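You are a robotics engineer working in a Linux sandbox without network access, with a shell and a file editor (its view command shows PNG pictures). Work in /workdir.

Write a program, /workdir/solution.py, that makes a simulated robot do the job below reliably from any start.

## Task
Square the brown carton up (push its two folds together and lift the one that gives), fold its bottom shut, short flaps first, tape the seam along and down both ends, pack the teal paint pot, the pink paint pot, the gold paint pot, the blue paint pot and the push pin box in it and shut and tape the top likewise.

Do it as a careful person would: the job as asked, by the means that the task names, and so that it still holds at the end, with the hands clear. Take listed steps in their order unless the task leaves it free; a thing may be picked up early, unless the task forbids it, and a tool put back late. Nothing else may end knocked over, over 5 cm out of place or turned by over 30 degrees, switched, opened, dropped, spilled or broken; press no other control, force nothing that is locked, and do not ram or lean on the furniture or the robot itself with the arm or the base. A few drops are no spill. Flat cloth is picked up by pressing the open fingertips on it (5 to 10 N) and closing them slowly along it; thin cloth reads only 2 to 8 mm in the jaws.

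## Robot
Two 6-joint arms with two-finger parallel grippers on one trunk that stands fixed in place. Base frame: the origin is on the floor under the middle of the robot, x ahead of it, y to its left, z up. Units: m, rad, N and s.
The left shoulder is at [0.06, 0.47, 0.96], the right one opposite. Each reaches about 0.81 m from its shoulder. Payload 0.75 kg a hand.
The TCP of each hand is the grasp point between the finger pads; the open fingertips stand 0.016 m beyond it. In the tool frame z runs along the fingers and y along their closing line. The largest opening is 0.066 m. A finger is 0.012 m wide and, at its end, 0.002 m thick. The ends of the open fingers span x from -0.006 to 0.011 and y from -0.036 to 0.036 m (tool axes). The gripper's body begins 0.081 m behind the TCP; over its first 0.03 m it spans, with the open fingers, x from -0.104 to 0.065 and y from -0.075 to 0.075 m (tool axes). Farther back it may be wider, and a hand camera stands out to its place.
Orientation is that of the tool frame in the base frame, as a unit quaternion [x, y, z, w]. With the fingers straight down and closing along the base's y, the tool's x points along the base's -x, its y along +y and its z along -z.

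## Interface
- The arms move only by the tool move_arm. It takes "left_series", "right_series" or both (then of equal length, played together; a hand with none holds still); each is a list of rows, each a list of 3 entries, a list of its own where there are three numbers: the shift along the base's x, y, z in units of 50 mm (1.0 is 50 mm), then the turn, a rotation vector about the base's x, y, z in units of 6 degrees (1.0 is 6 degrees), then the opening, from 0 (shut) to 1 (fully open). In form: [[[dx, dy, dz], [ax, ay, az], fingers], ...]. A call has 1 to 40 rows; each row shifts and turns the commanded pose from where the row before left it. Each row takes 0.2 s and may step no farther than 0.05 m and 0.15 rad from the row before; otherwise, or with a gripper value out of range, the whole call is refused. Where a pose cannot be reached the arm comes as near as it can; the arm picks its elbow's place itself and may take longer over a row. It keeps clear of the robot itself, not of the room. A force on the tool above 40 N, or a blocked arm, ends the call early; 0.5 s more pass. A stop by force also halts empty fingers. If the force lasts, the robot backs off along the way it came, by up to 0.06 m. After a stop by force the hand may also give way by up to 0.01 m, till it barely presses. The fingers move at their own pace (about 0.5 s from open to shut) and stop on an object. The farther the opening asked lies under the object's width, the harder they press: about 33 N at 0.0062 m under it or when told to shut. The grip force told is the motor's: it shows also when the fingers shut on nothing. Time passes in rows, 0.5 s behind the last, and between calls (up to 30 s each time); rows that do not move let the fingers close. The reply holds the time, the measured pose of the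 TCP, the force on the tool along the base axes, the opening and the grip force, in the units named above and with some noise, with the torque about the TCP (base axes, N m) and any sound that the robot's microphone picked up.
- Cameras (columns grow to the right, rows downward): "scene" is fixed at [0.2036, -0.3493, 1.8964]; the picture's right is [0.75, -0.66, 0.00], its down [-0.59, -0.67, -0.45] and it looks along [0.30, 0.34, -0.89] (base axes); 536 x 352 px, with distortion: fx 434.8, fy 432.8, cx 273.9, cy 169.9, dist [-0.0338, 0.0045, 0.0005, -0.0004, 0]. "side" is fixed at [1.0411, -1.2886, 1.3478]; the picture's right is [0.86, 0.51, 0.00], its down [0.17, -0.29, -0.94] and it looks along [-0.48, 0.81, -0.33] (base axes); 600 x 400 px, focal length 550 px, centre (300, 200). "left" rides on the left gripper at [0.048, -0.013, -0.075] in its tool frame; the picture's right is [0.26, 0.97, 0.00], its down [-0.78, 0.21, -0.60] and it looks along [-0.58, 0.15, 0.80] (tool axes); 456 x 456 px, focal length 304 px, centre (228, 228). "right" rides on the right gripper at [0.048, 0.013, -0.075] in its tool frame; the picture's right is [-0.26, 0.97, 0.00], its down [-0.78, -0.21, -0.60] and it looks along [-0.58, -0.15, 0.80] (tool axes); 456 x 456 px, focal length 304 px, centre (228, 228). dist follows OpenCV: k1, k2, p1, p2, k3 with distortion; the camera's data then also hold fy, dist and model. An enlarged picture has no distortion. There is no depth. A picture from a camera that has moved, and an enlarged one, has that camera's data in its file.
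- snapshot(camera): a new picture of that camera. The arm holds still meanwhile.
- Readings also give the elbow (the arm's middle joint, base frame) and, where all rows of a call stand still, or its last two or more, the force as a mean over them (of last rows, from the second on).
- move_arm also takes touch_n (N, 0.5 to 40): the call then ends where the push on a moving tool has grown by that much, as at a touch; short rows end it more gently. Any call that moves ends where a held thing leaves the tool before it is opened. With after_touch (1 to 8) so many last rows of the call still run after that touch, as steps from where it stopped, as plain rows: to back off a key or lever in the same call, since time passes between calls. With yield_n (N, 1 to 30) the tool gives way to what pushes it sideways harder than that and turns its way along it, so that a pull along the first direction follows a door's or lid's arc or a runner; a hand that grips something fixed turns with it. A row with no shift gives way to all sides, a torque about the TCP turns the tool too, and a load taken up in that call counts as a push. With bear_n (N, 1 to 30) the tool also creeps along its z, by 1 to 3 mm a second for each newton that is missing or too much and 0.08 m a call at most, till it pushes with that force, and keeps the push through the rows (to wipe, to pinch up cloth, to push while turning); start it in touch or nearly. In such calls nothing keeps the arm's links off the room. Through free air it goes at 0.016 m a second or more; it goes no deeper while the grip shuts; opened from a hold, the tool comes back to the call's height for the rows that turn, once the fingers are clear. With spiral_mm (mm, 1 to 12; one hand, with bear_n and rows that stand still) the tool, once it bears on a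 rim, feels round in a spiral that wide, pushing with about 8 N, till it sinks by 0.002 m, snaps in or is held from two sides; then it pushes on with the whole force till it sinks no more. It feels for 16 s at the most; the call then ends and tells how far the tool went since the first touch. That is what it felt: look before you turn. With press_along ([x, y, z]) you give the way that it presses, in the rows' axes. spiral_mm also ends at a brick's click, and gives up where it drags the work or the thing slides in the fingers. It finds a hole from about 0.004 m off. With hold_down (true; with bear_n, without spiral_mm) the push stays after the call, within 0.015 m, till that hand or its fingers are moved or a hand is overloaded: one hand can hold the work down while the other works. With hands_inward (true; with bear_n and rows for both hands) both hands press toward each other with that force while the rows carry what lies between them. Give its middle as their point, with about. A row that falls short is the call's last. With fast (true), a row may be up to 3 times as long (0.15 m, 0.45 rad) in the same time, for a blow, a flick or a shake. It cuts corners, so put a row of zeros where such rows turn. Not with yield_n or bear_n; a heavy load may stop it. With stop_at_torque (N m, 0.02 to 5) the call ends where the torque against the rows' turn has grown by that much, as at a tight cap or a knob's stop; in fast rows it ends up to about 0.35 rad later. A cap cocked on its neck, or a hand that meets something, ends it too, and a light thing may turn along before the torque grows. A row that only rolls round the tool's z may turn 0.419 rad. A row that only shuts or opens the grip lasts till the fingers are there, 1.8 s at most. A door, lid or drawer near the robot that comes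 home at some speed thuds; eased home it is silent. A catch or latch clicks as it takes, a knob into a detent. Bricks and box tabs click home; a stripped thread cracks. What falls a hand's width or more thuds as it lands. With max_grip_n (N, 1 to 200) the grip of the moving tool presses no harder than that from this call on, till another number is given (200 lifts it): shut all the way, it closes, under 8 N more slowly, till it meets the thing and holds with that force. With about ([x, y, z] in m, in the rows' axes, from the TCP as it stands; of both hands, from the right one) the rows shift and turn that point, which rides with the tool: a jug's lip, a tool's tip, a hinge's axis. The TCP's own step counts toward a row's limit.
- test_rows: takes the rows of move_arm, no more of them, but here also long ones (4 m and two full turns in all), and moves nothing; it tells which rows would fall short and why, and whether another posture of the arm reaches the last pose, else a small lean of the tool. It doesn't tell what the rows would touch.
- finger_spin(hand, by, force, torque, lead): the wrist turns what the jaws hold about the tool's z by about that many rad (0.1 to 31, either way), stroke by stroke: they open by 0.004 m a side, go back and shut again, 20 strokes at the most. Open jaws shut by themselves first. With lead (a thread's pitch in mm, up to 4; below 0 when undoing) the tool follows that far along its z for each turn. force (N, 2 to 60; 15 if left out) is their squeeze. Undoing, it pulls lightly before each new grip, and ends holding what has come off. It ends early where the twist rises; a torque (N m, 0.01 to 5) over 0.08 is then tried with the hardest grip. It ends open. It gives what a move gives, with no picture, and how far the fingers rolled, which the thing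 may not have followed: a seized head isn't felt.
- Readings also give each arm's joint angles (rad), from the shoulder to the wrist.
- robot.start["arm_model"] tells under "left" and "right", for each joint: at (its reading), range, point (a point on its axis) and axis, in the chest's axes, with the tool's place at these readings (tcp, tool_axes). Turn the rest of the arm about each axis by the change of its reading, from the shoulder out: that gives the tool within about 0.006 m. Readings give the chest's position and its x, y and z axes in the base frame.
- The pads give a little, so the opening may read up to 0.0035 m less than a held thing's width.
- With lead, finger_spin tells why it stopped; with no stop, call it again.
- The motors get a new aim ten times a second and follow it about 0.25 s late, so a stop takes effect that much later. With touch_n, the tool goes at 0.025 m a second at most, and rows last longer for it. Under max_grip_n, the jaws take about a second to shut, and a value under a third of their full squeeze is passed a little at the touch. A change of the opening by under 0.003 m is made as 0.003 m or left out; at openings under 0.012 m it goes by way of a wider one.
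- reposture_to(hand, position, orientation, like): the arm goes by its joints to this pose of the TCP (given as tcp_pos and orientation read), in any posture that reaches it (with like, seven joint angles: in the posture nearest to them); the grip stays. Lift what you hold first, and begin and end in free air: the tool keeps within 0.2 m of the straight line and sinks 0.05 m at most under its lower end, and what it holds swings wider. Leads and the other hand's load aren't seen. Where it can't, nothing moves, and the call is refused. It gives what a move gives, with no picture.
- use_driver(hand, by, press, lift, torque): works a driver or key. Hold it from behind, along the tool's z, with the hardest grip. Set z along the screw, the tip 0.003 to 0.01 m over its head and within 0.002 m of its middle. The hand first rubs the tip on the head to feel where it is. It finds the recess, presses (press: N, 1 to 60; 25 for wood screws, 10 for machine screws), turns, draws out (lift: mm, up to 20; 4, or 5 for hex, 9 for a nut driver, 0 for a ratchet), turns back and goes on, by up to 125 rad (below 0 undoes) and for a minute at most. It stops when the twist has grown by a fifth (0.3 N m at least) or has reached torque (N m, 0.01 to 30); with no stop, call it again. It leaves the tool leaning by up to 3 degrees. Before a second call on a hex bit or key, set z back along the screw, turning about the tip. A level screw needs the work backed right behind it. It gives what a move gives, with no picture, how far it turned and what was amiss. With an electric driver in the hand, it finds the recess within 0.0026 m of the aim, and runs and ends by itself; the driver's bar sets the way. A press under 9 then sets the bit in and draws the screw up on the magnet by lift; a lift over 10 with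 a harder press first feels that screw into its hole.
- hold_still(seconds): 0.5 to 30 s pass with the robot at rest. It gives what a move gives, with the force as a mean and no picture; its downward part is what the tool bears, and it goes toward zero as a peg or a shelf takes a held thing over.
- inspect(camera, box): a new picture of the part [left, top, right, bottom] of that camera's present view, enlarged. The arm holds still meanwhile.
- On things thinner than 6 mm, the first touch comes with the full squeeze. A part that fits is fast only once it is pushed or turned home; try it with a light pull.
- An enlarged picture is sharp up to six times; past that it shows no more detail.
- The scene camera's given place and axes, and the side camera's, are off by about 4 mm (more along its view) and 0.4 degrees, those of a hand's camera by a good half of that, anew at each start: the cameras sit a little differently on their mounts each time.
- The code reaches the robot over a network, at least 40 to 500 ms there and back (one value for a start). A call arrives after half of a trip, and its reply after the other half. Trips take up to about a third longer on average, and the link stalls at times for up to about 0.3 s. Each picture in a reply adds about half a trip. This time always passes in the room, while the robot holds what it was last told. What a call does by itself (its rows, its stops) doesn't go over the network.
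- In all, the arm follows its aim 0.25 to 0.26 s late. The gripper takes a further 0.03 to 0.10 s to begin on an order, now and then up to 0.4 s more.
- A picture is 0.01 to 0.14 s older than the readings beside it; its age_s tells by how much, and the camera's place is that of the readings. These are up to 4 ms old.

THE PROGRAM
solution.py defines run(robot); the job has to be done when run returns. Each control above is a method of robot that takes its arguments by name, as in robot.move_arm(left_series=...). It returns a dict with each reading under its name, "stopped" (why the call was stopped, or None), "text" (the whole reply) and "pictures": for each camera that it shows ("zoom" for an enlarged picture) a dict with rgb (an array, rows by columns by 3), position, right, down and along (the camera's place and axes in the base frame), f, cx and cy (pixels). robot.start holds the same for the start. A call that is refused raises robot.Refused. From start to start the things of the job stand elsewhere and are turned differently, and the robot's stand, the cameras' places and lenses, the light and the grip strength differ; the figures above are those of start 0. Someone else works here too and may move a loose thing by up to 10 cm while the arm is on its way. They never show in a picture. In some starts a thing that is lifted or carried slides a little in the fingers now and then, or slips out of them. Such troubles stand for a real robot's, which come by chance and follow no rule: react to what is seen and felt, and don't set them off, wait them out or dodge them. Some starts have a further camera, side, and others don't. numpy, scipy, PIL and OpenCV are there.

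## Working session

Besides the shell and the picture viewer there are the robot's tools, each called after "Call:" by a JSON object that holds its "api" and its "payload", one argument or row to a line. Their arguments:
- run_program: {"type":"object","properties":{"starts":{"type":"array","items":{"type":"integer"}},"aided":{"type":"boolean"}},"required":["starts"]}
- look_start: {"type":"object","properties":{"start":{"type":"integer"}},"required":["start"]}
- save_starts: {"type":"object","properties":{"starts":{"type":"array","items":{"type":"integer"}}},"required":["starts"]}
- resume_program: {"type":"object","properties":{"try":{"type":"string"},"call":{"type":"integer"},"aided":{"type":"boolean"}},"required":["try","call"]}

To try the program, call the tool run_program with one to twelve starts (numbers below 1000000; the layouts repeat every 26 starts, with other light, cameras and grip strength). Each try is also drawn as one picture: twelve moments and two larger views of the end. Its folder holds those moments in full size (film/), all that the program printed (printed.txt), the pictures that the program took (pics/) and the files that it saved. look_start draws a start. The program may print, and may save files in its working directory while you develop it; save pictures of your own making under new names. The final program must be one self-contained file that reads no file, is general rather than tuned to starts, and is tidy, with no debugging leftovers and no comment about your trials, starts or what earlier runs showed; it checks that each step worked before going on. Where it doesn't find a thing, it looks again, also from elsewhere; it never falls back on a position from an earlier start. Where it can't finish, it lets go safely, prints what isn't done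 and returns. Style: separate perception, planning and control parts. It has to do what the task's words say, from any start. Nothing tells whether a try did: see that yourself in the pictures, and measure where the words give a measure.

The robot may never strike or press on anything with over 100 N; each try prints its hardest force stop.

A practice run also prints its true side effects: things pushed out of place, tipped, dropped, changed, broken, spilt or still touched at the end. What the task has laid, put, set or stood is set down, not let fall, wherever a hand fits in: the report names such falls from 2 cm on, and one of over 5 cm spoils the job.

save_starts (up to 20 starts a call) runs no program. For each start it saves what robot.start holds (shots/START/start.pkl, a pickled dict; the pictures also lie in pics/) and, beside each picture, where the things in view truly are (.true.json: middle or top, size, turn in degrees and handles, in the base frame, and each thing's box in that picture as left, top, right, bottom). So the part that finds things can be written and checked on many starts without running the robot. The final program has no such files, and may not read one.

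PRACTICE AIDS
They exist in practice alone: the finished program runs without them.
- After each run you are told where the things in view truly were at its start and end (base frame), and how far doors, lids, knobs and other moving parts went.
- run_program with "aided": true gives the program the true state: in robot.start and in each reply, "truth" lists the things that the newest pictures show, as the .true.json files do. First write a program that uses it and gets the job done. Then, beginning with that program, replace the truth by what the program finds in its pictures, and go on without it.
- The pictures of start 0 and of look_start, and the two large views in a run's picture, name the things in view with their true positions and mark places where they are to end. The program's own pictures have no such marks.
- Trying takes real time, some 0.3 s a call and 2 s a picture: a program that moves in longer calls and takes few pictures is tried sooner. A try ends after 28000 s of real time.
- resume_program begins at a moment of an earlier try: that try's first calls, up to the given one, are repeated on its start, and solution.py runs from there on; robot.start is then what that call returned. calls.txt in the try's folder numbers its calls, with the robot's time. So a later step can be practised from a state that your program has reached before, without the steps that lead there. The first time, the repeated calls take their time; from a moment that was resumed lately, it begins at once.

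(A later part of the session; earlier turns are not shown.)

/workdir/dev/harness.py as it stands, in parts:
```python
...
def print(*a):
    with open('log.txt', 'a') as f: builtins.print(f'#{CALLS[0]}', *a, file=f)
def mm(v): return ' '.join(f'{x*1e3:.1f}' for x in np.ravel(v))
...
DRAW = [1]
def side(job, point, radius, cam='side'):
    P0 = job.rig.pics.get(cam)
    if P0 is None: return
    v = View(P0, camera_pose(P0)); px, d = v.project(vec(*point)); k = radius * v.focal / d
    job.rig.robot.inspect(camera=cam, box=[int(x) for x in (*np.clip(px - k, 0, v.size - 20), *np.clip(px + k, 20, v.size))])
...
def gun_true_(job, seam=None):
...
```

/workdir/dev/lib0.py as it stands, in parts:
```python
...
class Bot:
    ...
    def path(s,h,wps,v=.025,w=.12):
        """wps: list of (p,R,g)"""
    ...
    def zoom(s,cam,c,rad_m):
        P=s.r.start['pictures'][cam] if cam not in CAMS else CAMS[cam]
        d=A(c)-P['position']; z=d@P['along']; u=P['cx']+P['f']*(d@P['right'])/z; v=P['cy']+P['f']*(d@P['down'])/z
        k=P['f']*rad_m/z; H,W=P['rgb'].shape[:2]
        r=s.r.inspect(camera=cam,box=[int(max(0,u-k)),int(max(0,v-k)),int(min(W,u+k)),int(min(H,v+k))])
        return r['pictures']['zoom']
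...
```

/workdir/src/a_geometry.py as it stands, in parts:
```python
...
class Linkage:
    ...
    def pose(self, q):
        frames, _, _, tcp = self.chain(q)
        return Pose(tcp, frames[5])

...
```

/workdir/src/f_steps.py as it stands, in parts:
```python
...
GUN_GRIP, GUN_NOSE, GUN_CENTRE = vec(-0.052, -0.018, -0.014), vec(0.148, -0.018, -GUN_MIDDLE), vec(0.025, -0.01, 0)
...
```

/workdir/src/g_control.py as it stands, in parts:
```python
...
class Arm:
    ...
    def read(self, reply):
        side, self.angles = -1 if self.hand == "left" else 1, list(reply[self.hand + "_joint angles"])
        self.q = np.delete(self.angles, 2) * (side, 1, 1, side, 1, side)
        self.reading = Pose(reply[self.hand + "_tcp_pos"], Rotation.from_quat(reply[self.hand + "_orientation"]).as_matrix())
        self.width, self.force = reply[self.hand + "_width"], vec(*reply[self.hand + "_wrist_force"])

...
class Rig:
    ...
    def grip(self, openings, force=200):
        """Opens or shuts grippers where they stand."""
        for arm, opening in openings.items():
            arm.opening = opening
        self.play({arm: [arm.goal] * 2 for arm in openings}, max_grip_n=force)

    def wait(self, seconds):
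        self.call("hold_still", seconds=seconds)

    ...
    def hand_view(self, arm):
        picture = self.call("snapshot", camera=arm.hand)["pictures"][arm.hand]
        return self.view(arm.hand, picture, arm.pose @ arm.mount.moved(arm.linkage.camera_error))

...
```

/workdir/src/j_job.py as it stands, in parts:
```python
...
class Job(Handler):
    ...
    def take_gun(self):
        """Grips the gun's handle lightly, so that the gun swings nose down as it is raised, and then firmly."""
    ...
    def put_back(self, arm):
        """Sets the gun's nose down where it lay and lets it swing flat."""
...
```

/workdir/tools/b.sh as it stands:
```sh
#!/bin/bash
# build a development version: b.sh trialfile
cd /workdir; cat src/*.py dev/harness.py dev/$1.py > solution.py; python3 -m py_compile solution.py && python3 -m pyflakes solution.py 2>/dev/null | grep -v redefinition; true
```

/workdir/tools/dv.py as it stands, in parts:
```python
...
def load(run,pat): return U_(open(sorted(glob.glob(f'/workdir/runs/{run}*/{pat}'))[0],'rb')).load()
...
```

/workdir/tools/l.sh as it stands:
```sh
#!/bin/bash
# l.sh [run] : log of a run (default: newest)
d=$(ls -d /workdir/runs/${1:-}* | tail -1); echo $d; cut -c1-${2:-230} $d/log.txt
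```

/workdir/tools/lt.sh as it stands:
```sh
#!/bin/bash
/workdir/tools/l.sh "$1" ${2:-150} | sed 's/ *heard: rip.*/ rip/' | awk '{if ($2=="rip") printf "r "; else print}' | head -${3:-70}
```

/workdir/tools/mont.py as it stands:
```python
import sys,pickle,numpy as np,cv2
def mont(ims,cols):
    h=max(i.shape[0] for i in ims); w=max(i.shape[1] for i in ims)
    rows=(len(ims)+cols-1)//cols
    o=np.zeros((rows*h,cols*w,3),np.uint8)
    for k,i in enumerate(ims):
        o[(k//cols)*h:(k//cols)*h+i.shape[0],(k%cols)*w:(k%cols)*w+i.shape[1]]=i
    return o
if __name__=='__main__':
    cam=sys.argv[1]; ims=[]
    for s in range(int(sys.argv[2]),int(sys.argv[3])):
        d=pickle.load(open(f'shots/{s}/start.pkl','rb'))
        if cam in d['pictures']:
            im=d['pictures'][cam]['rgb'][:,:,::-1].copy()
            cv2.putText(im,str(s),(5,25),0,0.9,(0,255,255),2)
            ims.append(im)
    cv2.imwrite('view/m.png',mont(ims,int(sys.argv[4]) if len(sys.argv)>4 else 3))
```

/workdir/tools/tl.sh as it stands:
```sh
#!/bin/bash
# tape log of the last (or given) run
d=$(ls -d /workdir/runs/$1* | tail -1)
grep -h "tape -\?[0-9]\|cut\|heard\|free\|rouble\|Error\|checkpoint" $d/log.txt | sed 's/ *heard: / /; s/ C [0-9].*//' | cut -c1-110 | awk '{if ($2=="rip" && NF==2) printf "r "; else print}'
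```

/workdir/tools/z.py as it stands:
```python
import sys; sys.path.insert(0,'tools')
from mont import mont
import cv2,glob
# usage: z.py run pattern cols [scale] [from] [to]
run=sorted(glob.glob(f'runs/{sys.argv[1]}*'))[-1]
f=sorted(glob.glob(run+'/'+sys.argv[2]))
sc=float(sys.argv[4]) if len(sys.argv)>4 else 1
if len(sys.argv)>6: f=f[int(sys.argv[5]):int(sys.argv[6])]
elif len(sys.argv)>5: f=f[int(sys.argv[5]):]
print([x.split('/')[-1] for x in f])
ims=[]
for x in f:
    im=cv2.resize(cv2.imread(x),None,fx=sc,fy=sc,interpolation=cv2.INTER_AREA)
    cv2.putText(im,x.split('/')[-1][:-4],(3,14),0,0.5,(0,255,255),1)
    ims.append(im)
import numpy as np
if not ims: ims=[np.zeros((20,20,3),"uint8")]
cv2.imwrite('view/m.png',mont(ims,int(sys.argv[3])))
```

```bash
cd /workdir; tools/tl.sh | tail -22; python3 tools/z.py 115 'pics/*.png' 3 0.8 -3
```

```text
#763 tape -66 66 -1 11 1.1 22 | T -53 5 11 psi -6
r #764 tape -51 51 -0 13 1.2 22 | T -38 5 11 psi -6
#771 tape -50 50 -1 12 1.0 22 | T -36 6 11 psi -6
r #772 tape -35 35 -0 13 1.1 22 | T -21 5 12 psi -8
r #773 tape -20 20 0 13 1.2 22 | T -7 4 11 psi -13
r #774 tape -6 6 -1 13 1.3 22 | T 8 6 11 psi -17
#775 tape 7 -7 -0 11 1.5 22 | T 16 6 12 psi -23
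r #776 tape 22 -22 1 13 1.7 22 | T 28 4 12 psi -27
r #777 tape 35 -35 2 11 1.9 22 | T 43 5 11 psi -31
r #778 tape 51 -51 1 11 1.9 22 | T 57 6 12 psi -38
r #779 tape 69 -69 1 11 1.7 23 | T 73 7 12 psi -46
#780 tape 85 -85 1 10 1.7 23 | T 85 11 14 psi -57
r #781 tape 101 -101 -1 10 1.7 23 | T 100 11 13 psi -64
#782 free -108 -3 24 | T 100 10 38 psi -63
#783 free -129 -2 -19 | T 122 9 -3 psi -70
r #784 tape 151 -117 -6 -24 1.0 22 | T 122 16 -28 psi -65
#785 tape 167 -112 -4 -39 1.1 23 | T 127 38 -49 psi -61
#786 tape 182 -119 -6 -55 1.0 24 | T 128 41 -68 psi -60
#788 snap 
#788 cut -52.0 -114.7 -7.2 -67.4 | T 127 46 -78 psi -47
#793 == checkpoint taped | TRUE bB=90 bT=90 fT=90 lB=90 lT=90 lW=89 rT=90 rW=89
#802 == checkpoint returned | TRUE bB=90 bT=90 fT=90 lB=90 lT=90 lW=89 rT=90 rW=89
['881_left.png', '884_right.png', '886_zoom.png']
```

View /workdir/view/m.png

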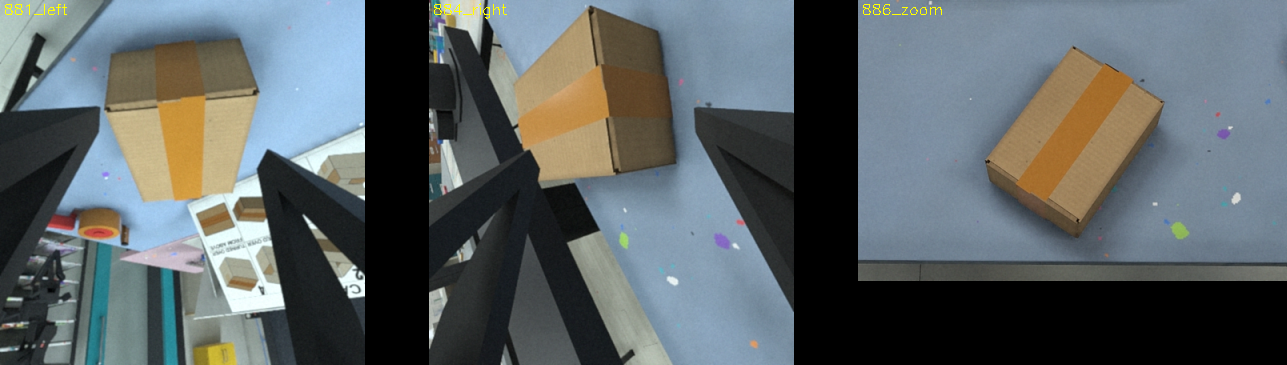

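```bash
cd /workdir; cat > dev/t7.py <<'EOF'
RESUME=('111_start4','folded')
def trial(job):
    DRAW[0]=0
    call=job.rig.call
    def c(name,**k):
        r=call(name,**k)
        if name=='move_arm' and 'right_series' in k: print('w',mm(r['right_width']),r['right_grip_force'],'max',k.get('max_grip_n'),'z',mm(job.right.pose.p[2]),'open',k['right_series'][-1][2],len(k['right_series']), gun_true_(job) if job.right.held else TRUE['red tape gun']['tilt'])
        return r
    job.rig.call=c
    job.take_gun()
    job.rig.hand_view(job.right); side(job,job.right.pose.p,.08)
    job.rig.grip({job.right:0}); job.rig.wait(2); job.rig.grip({job.right:0},60); job.rig.grip({job.right:0.01}); job.rig.grip({job.right:0})
EOF
tools/b.sh t7
```

```text
(no output)
```

Call:
{"api": "resume_program", "payload": {
  "try": "111_start4",
  "call": 726,
  "aided": true
}}

```text
start 4: the program ran to its end; ended at 1663 s after 19 calls; force stops 0; side effects: kit gun is still touched; picture: runs/116_start4/film.png
truly, at the start (base frame, m): brown carton middle [0.463, 0.092, 0.742], turned -93.0 degrees; teal paint pot middle [0.59, 0.215, 0.76], turned -79.0 degrees; brown carton inside top [0.421, 0.095, 0.818], turned -93.0 degrees; pink paint pot middle [0.61, 0.322, 0.76], turned -102.0 degrees; gold paint pot middle [0.499, -0.312, 0.76], turned -84.0 degrees; blue paint pot middle [0.743, -0.344, 0.76], turned -105.0 degrees; push pin box middle [0.463, 0.29, 0.757], turned -90.0 degrees; brown carton left bottom flap middle [0.382, 0.127, 0.748], turned to 0.0 degrees (shut 90.0, open 0.0); brown carton back bottom flap middle [0.369, -0.053, 0.751], turned to 0.0 degrees (shut 90.0, open 0.0); brown carton front bottom flap middle [0.377, 0.097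, 0.742], turned to 0.0 degrees (shut 90.0, open 0.0); brown carton left wall middle [0.464, 0.123, 0.748], turned to 2.0 degrees (shut 90.0, open 0.0); brown carton back wall middle [0.455, -0.057, 0.751], turned to 178.0 degrees (shut 90.0, open 0.0); brown carton left top flap middle [0.547, 0.118, 0.748], turned to 0.0 degrees (shut 90.0, open 0.0); brown carton front top flap middle [0.549, 0.088, 0.742], turned to 0.0 degrees (shut 90.0, open 0.0); brown carton back top flap middle [0.542, -0.062, 0.751], turned to 0.0 degrees (shut 90.0, open 0.0)
truly, at the end (base frame, m): brown carton middle [0.371, -0.116, 0.79], turned 145.0 degrees; push pin box middle [0.406, -0.055, 0.764], turned 13.0 degrees; red tape gun middle [0.586, -0.462, 0.927], turned 12.0 degrees; brown carton back top flap middle [0.439, -0.012, 0.862], turned to 51.1 degrees (shut 90.0, open 0.0); brown carton front top flap middle [0.388, -0.091, 0.861], turned to 53.0 degrees (shut 90.0, open 0.0); brown carton right top flap middle [0.357, -0.012, 0.835], turned to 88.1 degrees (shut 90.0, open 0.0); brown carton left top flap middle [0.469, -0.092, 0.835], turned to 88.2 degrees (shut 90.0, open 0.0); brown carton back wall middle [0.456, 0.012, 0.79], turned to 91.4 degrees (shut 90.0, open 0.0); brown carton right wall middle [0.326, 0.01, 0.79], turned to 88.6 degrees (shut 90.0, open 0.0); brown carton back bottom flap middle [0.434, -0.019, 0.742], turned to 90.0 degrees (shut 90.0, open 0.0); brown carton right bottom flap middle [0.357, -0.012, 0.745], turned to 89.7 degrees (shut 90.0, open 0.0); brown carton left bottom flap middle [0.469, -0.092, 0.745], turned to 89.7 degrees (shut 90.0, open 0.0); brown carton front bottom flap middle [0.392, -0.084, 0.742], turned to 90.0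 degrees (shut 90.0, open 0.0); carton leaflet middle [0.768, -0.025, 0.873], turned -88.0 degrees
truly, parts that move: brown carton left bottom flap turns from 90 (shut) to 0 (open) degrees: 0 at the start, 0 to 89.7 on the way, 89.7 at the end; brown carton back bottom flap turns from 90 (shut) to 0 (open) degrees: 0 at the start, 0 to 90 on the way, 90 at the end; brown carton front bottom flap turns from 90 (shut) to 0 (open) degrees: 0 at the start, 0 to 90 on the way, 90 at the end; brown carton left wall turns from 90 (shut) to 0 (open) degrees: 2 at the start, 2 to 88.6 on the way, 88.6 at the end; brown carton back wall turns from 90 (shut) to 0 (open) degrees: 178 at the start, 91.4 to 178 on the way, 91.4 at the end; brown carton left top flap turns from 90 (shut) to 0 (open) degrees: 0 at the start, 0 to 88.2 on the way, 88.2 at the end; brown carton front top flap turns from 90 (shut) to 0 (open) degrees: 0 at the start, 0 to 53 on the way, 53 at the end; brown carton back top flap turns from 90 (shut) to 0 (open) degrees: 0 at the start, 0 to 51.1 on the way, 51.1 at the end
```

```bash
cd /workdir; tools/lt.sh "" 170; python3 tools/z.py 116 'pics/*.png' 3 1 -2
```

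```text
/workdir/runs/116_start4
#727 w 54.0 0.0 max None z 869.1 open 0.8181818181818181 40 0
#728 w 54.0 0.1 max None z 862.1 open 0.8181818181818181 6 0
#729    measure share 0.92 of 101 EST tape gun 523.3 -470.9 768.8 yaw 11.5 TRUE ([0.526, -0.476, 0.769], 12.0, 0, True)
#730 w 54.0 0.0 max None z 861.6 open 0.8181818181818181 1 0
#731 w 54.0 0.0 max None z 864.5 open 0.8181818181818181 1 0
#732 w 54.0 0.1 max None z 756.5 open 0.8181818181818181 10 0
#733 w 54.0 0.3 max None z 756.5 open 0.8181818181818181 4 0
#734 w 54.0 0.1 max None z 757.8 open 0.8181818181818181 4 0
#735 w 20.2 8.3 max 10 z 758.6 open 0.0 2 0
#736 w 19.7 8.8 max None z 889.3 open 0.0 14 42
#737 w 19.4 29.1 max 200 z 889.9 open 0.0 2 42
#738 w 19.4 28.8 max None z 947.3 open 0.0 5 | hold -56.1 -12.6 -18.2 rot 2.5 -42.2 -1.4 EST -63.2 -18.0 -11.6 rot 0.0 -42.0 0.0
#741 w 19.4 29.4 max 200 z 948.9 open 0.0 2 | hold -56.7 -9.6 -18.1 rot 12.4 -40.5 -5.2 EST -63.2 -18.0 -11.6 rot 0.0 -42.0 0.0
#743 w 19.4 29.3 max 60 z 950.2 open 0.0 2 | hold -56.0 -14.6 -17.9 rot -0.1 -42.7 -0.4 EST -63.2 -18.0 -11.6 rot 0.0 -42.0 0.0
#744 w 19.4 29.0 max 200 z 950.2 open 0.15151515151515152 2 | hold -55.3 -14.6 -18.6 rot -0.1 -42.7 -0.4 EST -63.2 -18.0 -11.6 rot 0.0 -42.0 0.0
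#745 w 19.4 29.2 max 200 z 950.2 open 0.0 2 | hold -55.4 -13.6 -19.2 rot 2.4 -42.6 -1.5 EST -63.2 -18.0 -11.6 rot 0.0 -42.0 0.0
#745 end, cpu 0.3 TRUE bB=90 bT=51 fB=90 fT=53 lB=90 lT=88 rB=90 rT=88 rW=89
['813_right.png', '814_zoom.png']
```

View /workdir/view/m.png

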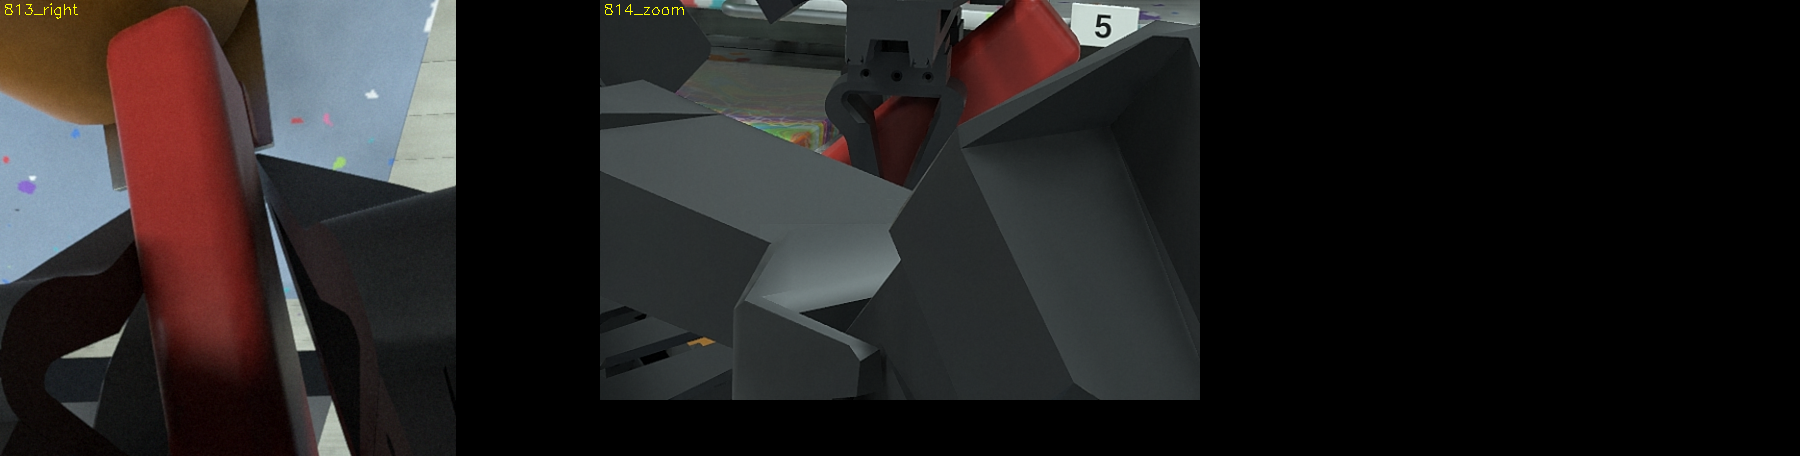

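```bash
cd /workdir; python3 - <<'EOF'
exec(open('tools/dv.py').read())
for r,p in (('112','cp_gun*'),('102','cp_gun*'),('111','cp_taped*'),('115','cp_taped*')):
    job,T=load(r,p); print(r,job.right.width,job.right.opening)
EOF
python3 tools/z.py 115 'pics/*.png' 4 0.8 0 4; grep -v "tape -\?[0-9]\|rip" runs/115*/log.txt | cut -c1-200 | head
```

```text
112 0.0218 0
102 0.0194 0
111 0.0221 0
115 0.0214 0
['818_left.png', '819_zoom.png', '821_left.png', '822_zoom.png']
#743    measure share 0.45 of 142 EST tape gun 587.9 -175.6 950.5 yaw 20.9 TRUE ([0.593, -0.178, 0.952], 51.0, 93, True)
#743 free 169 -2 -31 | T -168 0 -30 psi -0 C 415 -53 145 | hold -57.1 -20.9 -20.2 rot 7.5 -44.9 -3.3 EST -59.2 -17.6 -15.8 rot -0.2 -42.8 -0.4
#746    measure share 0.80 of 250 EST corner 88.9 bT=51 bB=90 fT=52 fB=90 lT=86 lB=90 rT=87 rB=90 front 369.0 -112.0 789.5 yaw 145.3 | TRUE bB=90 bT=51 fT=53 lB=90 lT=88 lW=89 rT=88 rW=89 front ([0.37
#751    measure share 0.76 of 134 EST corner 88.7 bT=90 bB=90 fT=90 fB=90 lT=90 lB=90 rT=90 rB=90 front 369.5 -110.9 789.5 yaw 144.9 | TRUE bB=90 bT=90 fT=90 lB=90 lT=90 lW=89 rT=90 rW=89 front ([0.37
#752 free 129 -2 -67 | T -128 -2 -65 psi 1 C 415 -53 145
#753 free 130 -2 -67 | T -128 -2 -65 psi 1 C 415 -53 145
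#759 free 130 -0 0 | T -121 -5 -2 psi -5 C 415 -53 145
#760 free 101 -1 16 | T -93 -4 14 psi -5 C 415 -53 145
#771    measure share 0.75 of 126 EST corner 88.7 bT=90 bB=90 fT=90 fB=90 lT=90 lB=90 rT=90 rB=90 front 369.7 -111.0 789.5 yaw 145.0 | TRUE bB=90 bT=90 fT=90 lB=90 lT=90 lW=89 rT=90 rW=89 front ([0.37
#782 free -108 -3 24 | T 100 10 38 psi -63 C 415 -52 145
```

View /workdir/view/m.png

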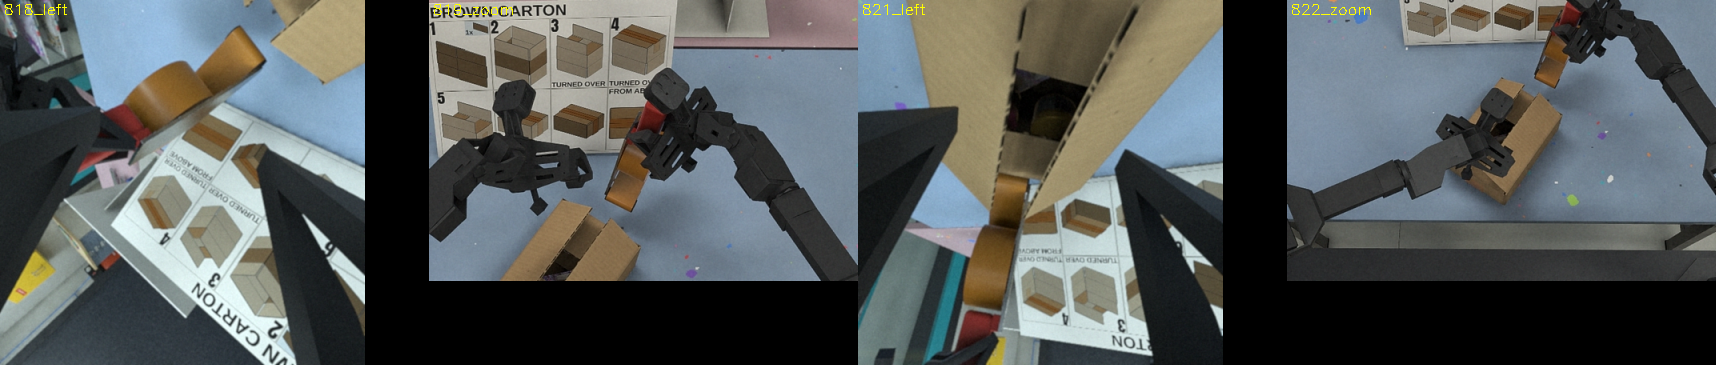

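```bash
cd /workdir; cat > dev/t7.py <<'EOF'
RESUME=('111_start4','folded')
def trial(job):
    DRAW[0]=0
    call=job.rig.call; W=[]
    def c(name,**k):
        r=call(name,**k)
        if name=='move_arm' and 'right_series' in k and k['right_series'][-1][2]==0: W.append(r['right_width'])
        return r
    job.rig.call=c
    for x in (-.052,-.046,-.049,-.056,-.060,-.052,-.056,-.046):
        GUN_GRIP[0]=x; W.clear()
        job.take_gun(); print('PICK',x,mm(W),gun_true_(job))
        job.rig.hand_view(job.right)
        job.put_back(job.right); print('PICK back',TRUE['red tape gun']['centre'],TRUE['red tape gun']['yaw'])
EOF
tools/b.sh t7
```

```text
(no output)
```

Call:
{"api": "resume_program", "payload": {
  "try": "111_start4",
  "call": 726,
  "aided": true
}}

```text
start 4: the program ran to its end; ended at 1695 s after 35 calls; force stops 0; side effects: kit gun is still touched; picture: runs/117_start4/film.png
truly, at the start (base frame, m): brown carton middle [0.463, 0.092, 0.742], turned -93.0 degrees; teal paint pot middle [0.59, 0.215, 0.76], turned -79.0 degrees; brown carton inside top [0.421, 0.095, 0.818], turned -93.0 degrees; pink paint pot middle [0.61, 0.322, 0.76], turned -102.0 degrees; gold paint pot middle [0.499, -0.312, 0.76], turned -84.0 degrees; blue paint pot middle [0.743, -0.344, 0.76], turned -105.0 degrees; push pin box middle [0.463, 0.29, 0.757], turned -90.0 degrees; brown carton left bottom flap middle [0.382, 0.127, 0.748], turned to 0.0 degrees (shut 90.0, open 0.0); brown carton back bottom flap middle [0.369, -0.053, 0.751], turned to 0.0 degrees (shut 90.0, open 0.0); brown carton front bottom flap middle [0.377, 0.097, 0.742], turned to 0.0 degrees (shut 90.0, open 0.0); brown carton left wall middle [0.464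, 0.123, 0.748], turned to 2.0 degrees (shut 90.0, open 0.0); brown carton back wall middle [0.455, -0.057, 0.751], turned to 178.0 degrees (shut 90.0, open 0.0); brown carton left top flap middle [0.547, 0.118, 0.748], turned to 0.0 degrees (shut 90.0, open 0.0); brown carton front top flap middle [0.549, 0.088, 0.742], turned to 0.0 degrees (shut 90.0, open 0.0); brown carton back top flap middle [0.542, -0.062, 0.751], turned to 0.0 degrees (shut 90.0, open 0.0)
truly, at the end (base frame, m): brown carton middle [0.371, -0.116, 0.79], turned 145.0 degrees; push pin box middle [0.406, -0.055, 0.764], turned 13.0 degrees; red tape gun middle [0.578, -0.456, 0.933], turned 23.0 degrees; brown carton back top flap middle [0.439, -0.012, 0.862], turned to 51.1 degrees (shut 90.0, open 0.0); brown carton front top flap middle [0.388, -0.091, 0.861], turned to 53.0 degrees (shut 90.0, open 0.0); brown carton right top flap middle [0.357, -0.012, 0.835], turned to 88.1 degrees (shut 90.0, open 0.0); brown carton left top flap middle [0.469, -0.092, 0.835], turned to 88.2 degrees (shut 90.0, open 0.0); brown carton back wall middle [0.456, 0.012, 0.79], turned to 91.4 degrees (shut 90.0, open 0.0); brown carton right wall middle [0.326, 0.01, 0.79], turned to 88.6 degrees (shut 90.0, open 0.0); brown carton back bottom flap middle [0.434, -0.019, 0.742], turned to 90.0 degrees (shut 90.0, open 0.0); brown carton right bottom flap middle [0.357, -0.012, 0.745], turned to 89.7 degrees (shut 90.0, open 0.0); brown carton left bottom flap middle [0.469, -0.092, 0.745], turned to 89.7 degrees (shut 90.0, open 0.0); brown carton front bottom flap middle [0.392, -0.084, 0.742], turned to 90.0 degrees (shut 90.0, open 0.0); carton leaflet middle [0.768, -0.025, 0.873], turned -88.0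 degrees
truly, parts that move: brown carton left bottom flap turns from 90 (shut) to 0 (open) degrees: 0 at the start, 0 to 89.7 on the way, 89.7 at the end; brown carton back bottom flap turns from 90 (shut) to 0 (open) degrees: 0 at the start, 0 to 90 on the way, 90 at the end; brown carton front bottom flap turns from 90 (shut) to 0 (open) degrees: 0 at the start, 0 to 90 on the way, 90 at the end; brown carton left wall turns from 90 (shut) to 0 (open) degrees: 2 at the start, 2 to 88.6 on the way, 88.6 at the end; brown carton back wall turns from 90 (shut) to 0 (open) degrees: 178 at the start, 91.4 to 178 on the way, 91.4 at the end; brown carton left top flap turns from 90 (shut) to 0 (open) degrees: 0 at the start, 0 to 88.2 on the way, 88.2 at the end; brown carton front top flap turns from 90 (shut) to 0 (open) degrees: 0 at the start, 0 to 53 on the way, 53 at the end; brown carton back top flap turns from 90 (shut) to 0 (open) degrees: 0 at the start, 0 to 51.1 on the way, 51.1 at the end
```

```bash
cd /workdir; grep "PICK\|rouble" runs/117*/log.txt | cut -c1-120; ls runs/117*/pics/*right.png | wc -l
```

```text
#738 PICK -0.052 22.1 22.3 22.1 22.1 | hold -56.9 -11.0 -13.2 rot 13.6 -43.4 -6.1 EST -63.2 -18.0 -11.6 rot 0.0 -42.0 0.
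#747 PICK back [0.517, -0.479, 0.769] 18.0
#758 PICK -0.046 21.8 22.3 21.8 21.8 | hold -55.5 -9.8 -13.8 rot 17.6 -40.7 -11.5 EST -57.3 -18.0 -11.5 rot -0.0 -42.0 -
    job.put_back(job.right); print('PICK back',TRUE['red tape gun']['centre'],TRUE['red tape gun']['yaw'])
    raise Trouble("the gun does not lie in the hand as it should")
<run_path>.Trouble: the gun does not lie in the hand as it should
5
```

```bash
cd /workdir; grep -v "^ " runs/117*/log.txt | cut -c1-170 | head -20; python3 - <<'EOF'
import sys; sys.path.insert(0,'tools')
from mont import mont
import cv2,glob
f=sorted(glob.glob('runs/117*/pics/*right.png')); z=sorted(glob.glob('runs/117*/pics/*zoom.png'))
ims=[cv2.resize(cv2.imread(x),(400,400)) for x in (f[1],f[4],z[-1])]
cv2.imwrite('view/m.png',mont(ims,3))
EOF
```

```text
#729    measure share 0.92 of 101 EST tape gun 523.3 -470.9 768.8 yaw 11.5 TRUE ([0.526, -0.476, 0.769], 12.0, 0, True)
#738 PICK -0.052 22.1 22.3 22.1 22.1 | hold -56.9 -11.0 -13.2 rot 13.6 -43.4 -6.1 EST -63.2 -18.0 -11.6 rot 0.0 -42.0 0.0
#740 | hold -56.4 -11.6 -13.9 rot 11.6 -43.7 -5.1 EST -63.2 -18.0 -11.6 rot 0.0 -42.0 0.0
#741    measure share 0.51 of 90 EST tape gun 575.0 -456.8 926.6 yaw 17.8 TRUE ([0.574, -0.459, 0.93], 18.0, 45, True)
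#741 | hold -56.4 -11.6 -13.9 rot 11.6 -43.7 -5.1 EST -59.7 -16.2 -10.8 rot 0.1 -44.8 -0.4
#747    measure share 0.94 of 102 EST tape gun 515.3 -474.6 768.8 yaw 17.1 TRUE ([0.517, -0.479, 0.769], 18.0, 0, True)
#747 PICK back [0.517, -0.479, 0.769] 18.0
#749    measure share 0.93 of 108 EST tape gun 514.1 -475.3 768.8 yaw 16.9 TRUE ([0.517, -0.479, 0.769], 18.0, 0, True)
#758 PICK -0.046 21.8 22.3 21.8 21.8 | hold -55.5 -9.8 -13.8 rot 17.6 -40.7 -11.5 EST -57.3 -18.0 -11.5 rot -0.0 -42.0 -0.0
#760 | hold -54.6 -13.0 -14.0 rot 2.6 -44.7 -5.4 EST -57.3 -18.0 -11.5 rot -0.0 -42.0 -0.0
#761    measure share 0.27 of 89 EST tape gun 576.2 -456.1 929.0 yaw 17.5 TRUE ([0.578, -0.456, 0.933], 23.0, 44, True)
#761 Traceback (most recent call last):
<run_path>.Trouble: the gun does not lie in the hand as it should

#761 end, cpu 0.7 TRUE bB=90 bT=51 fB=90 fT=53 lB=90 lT=88 rB=90 rT=88 rW=89
```

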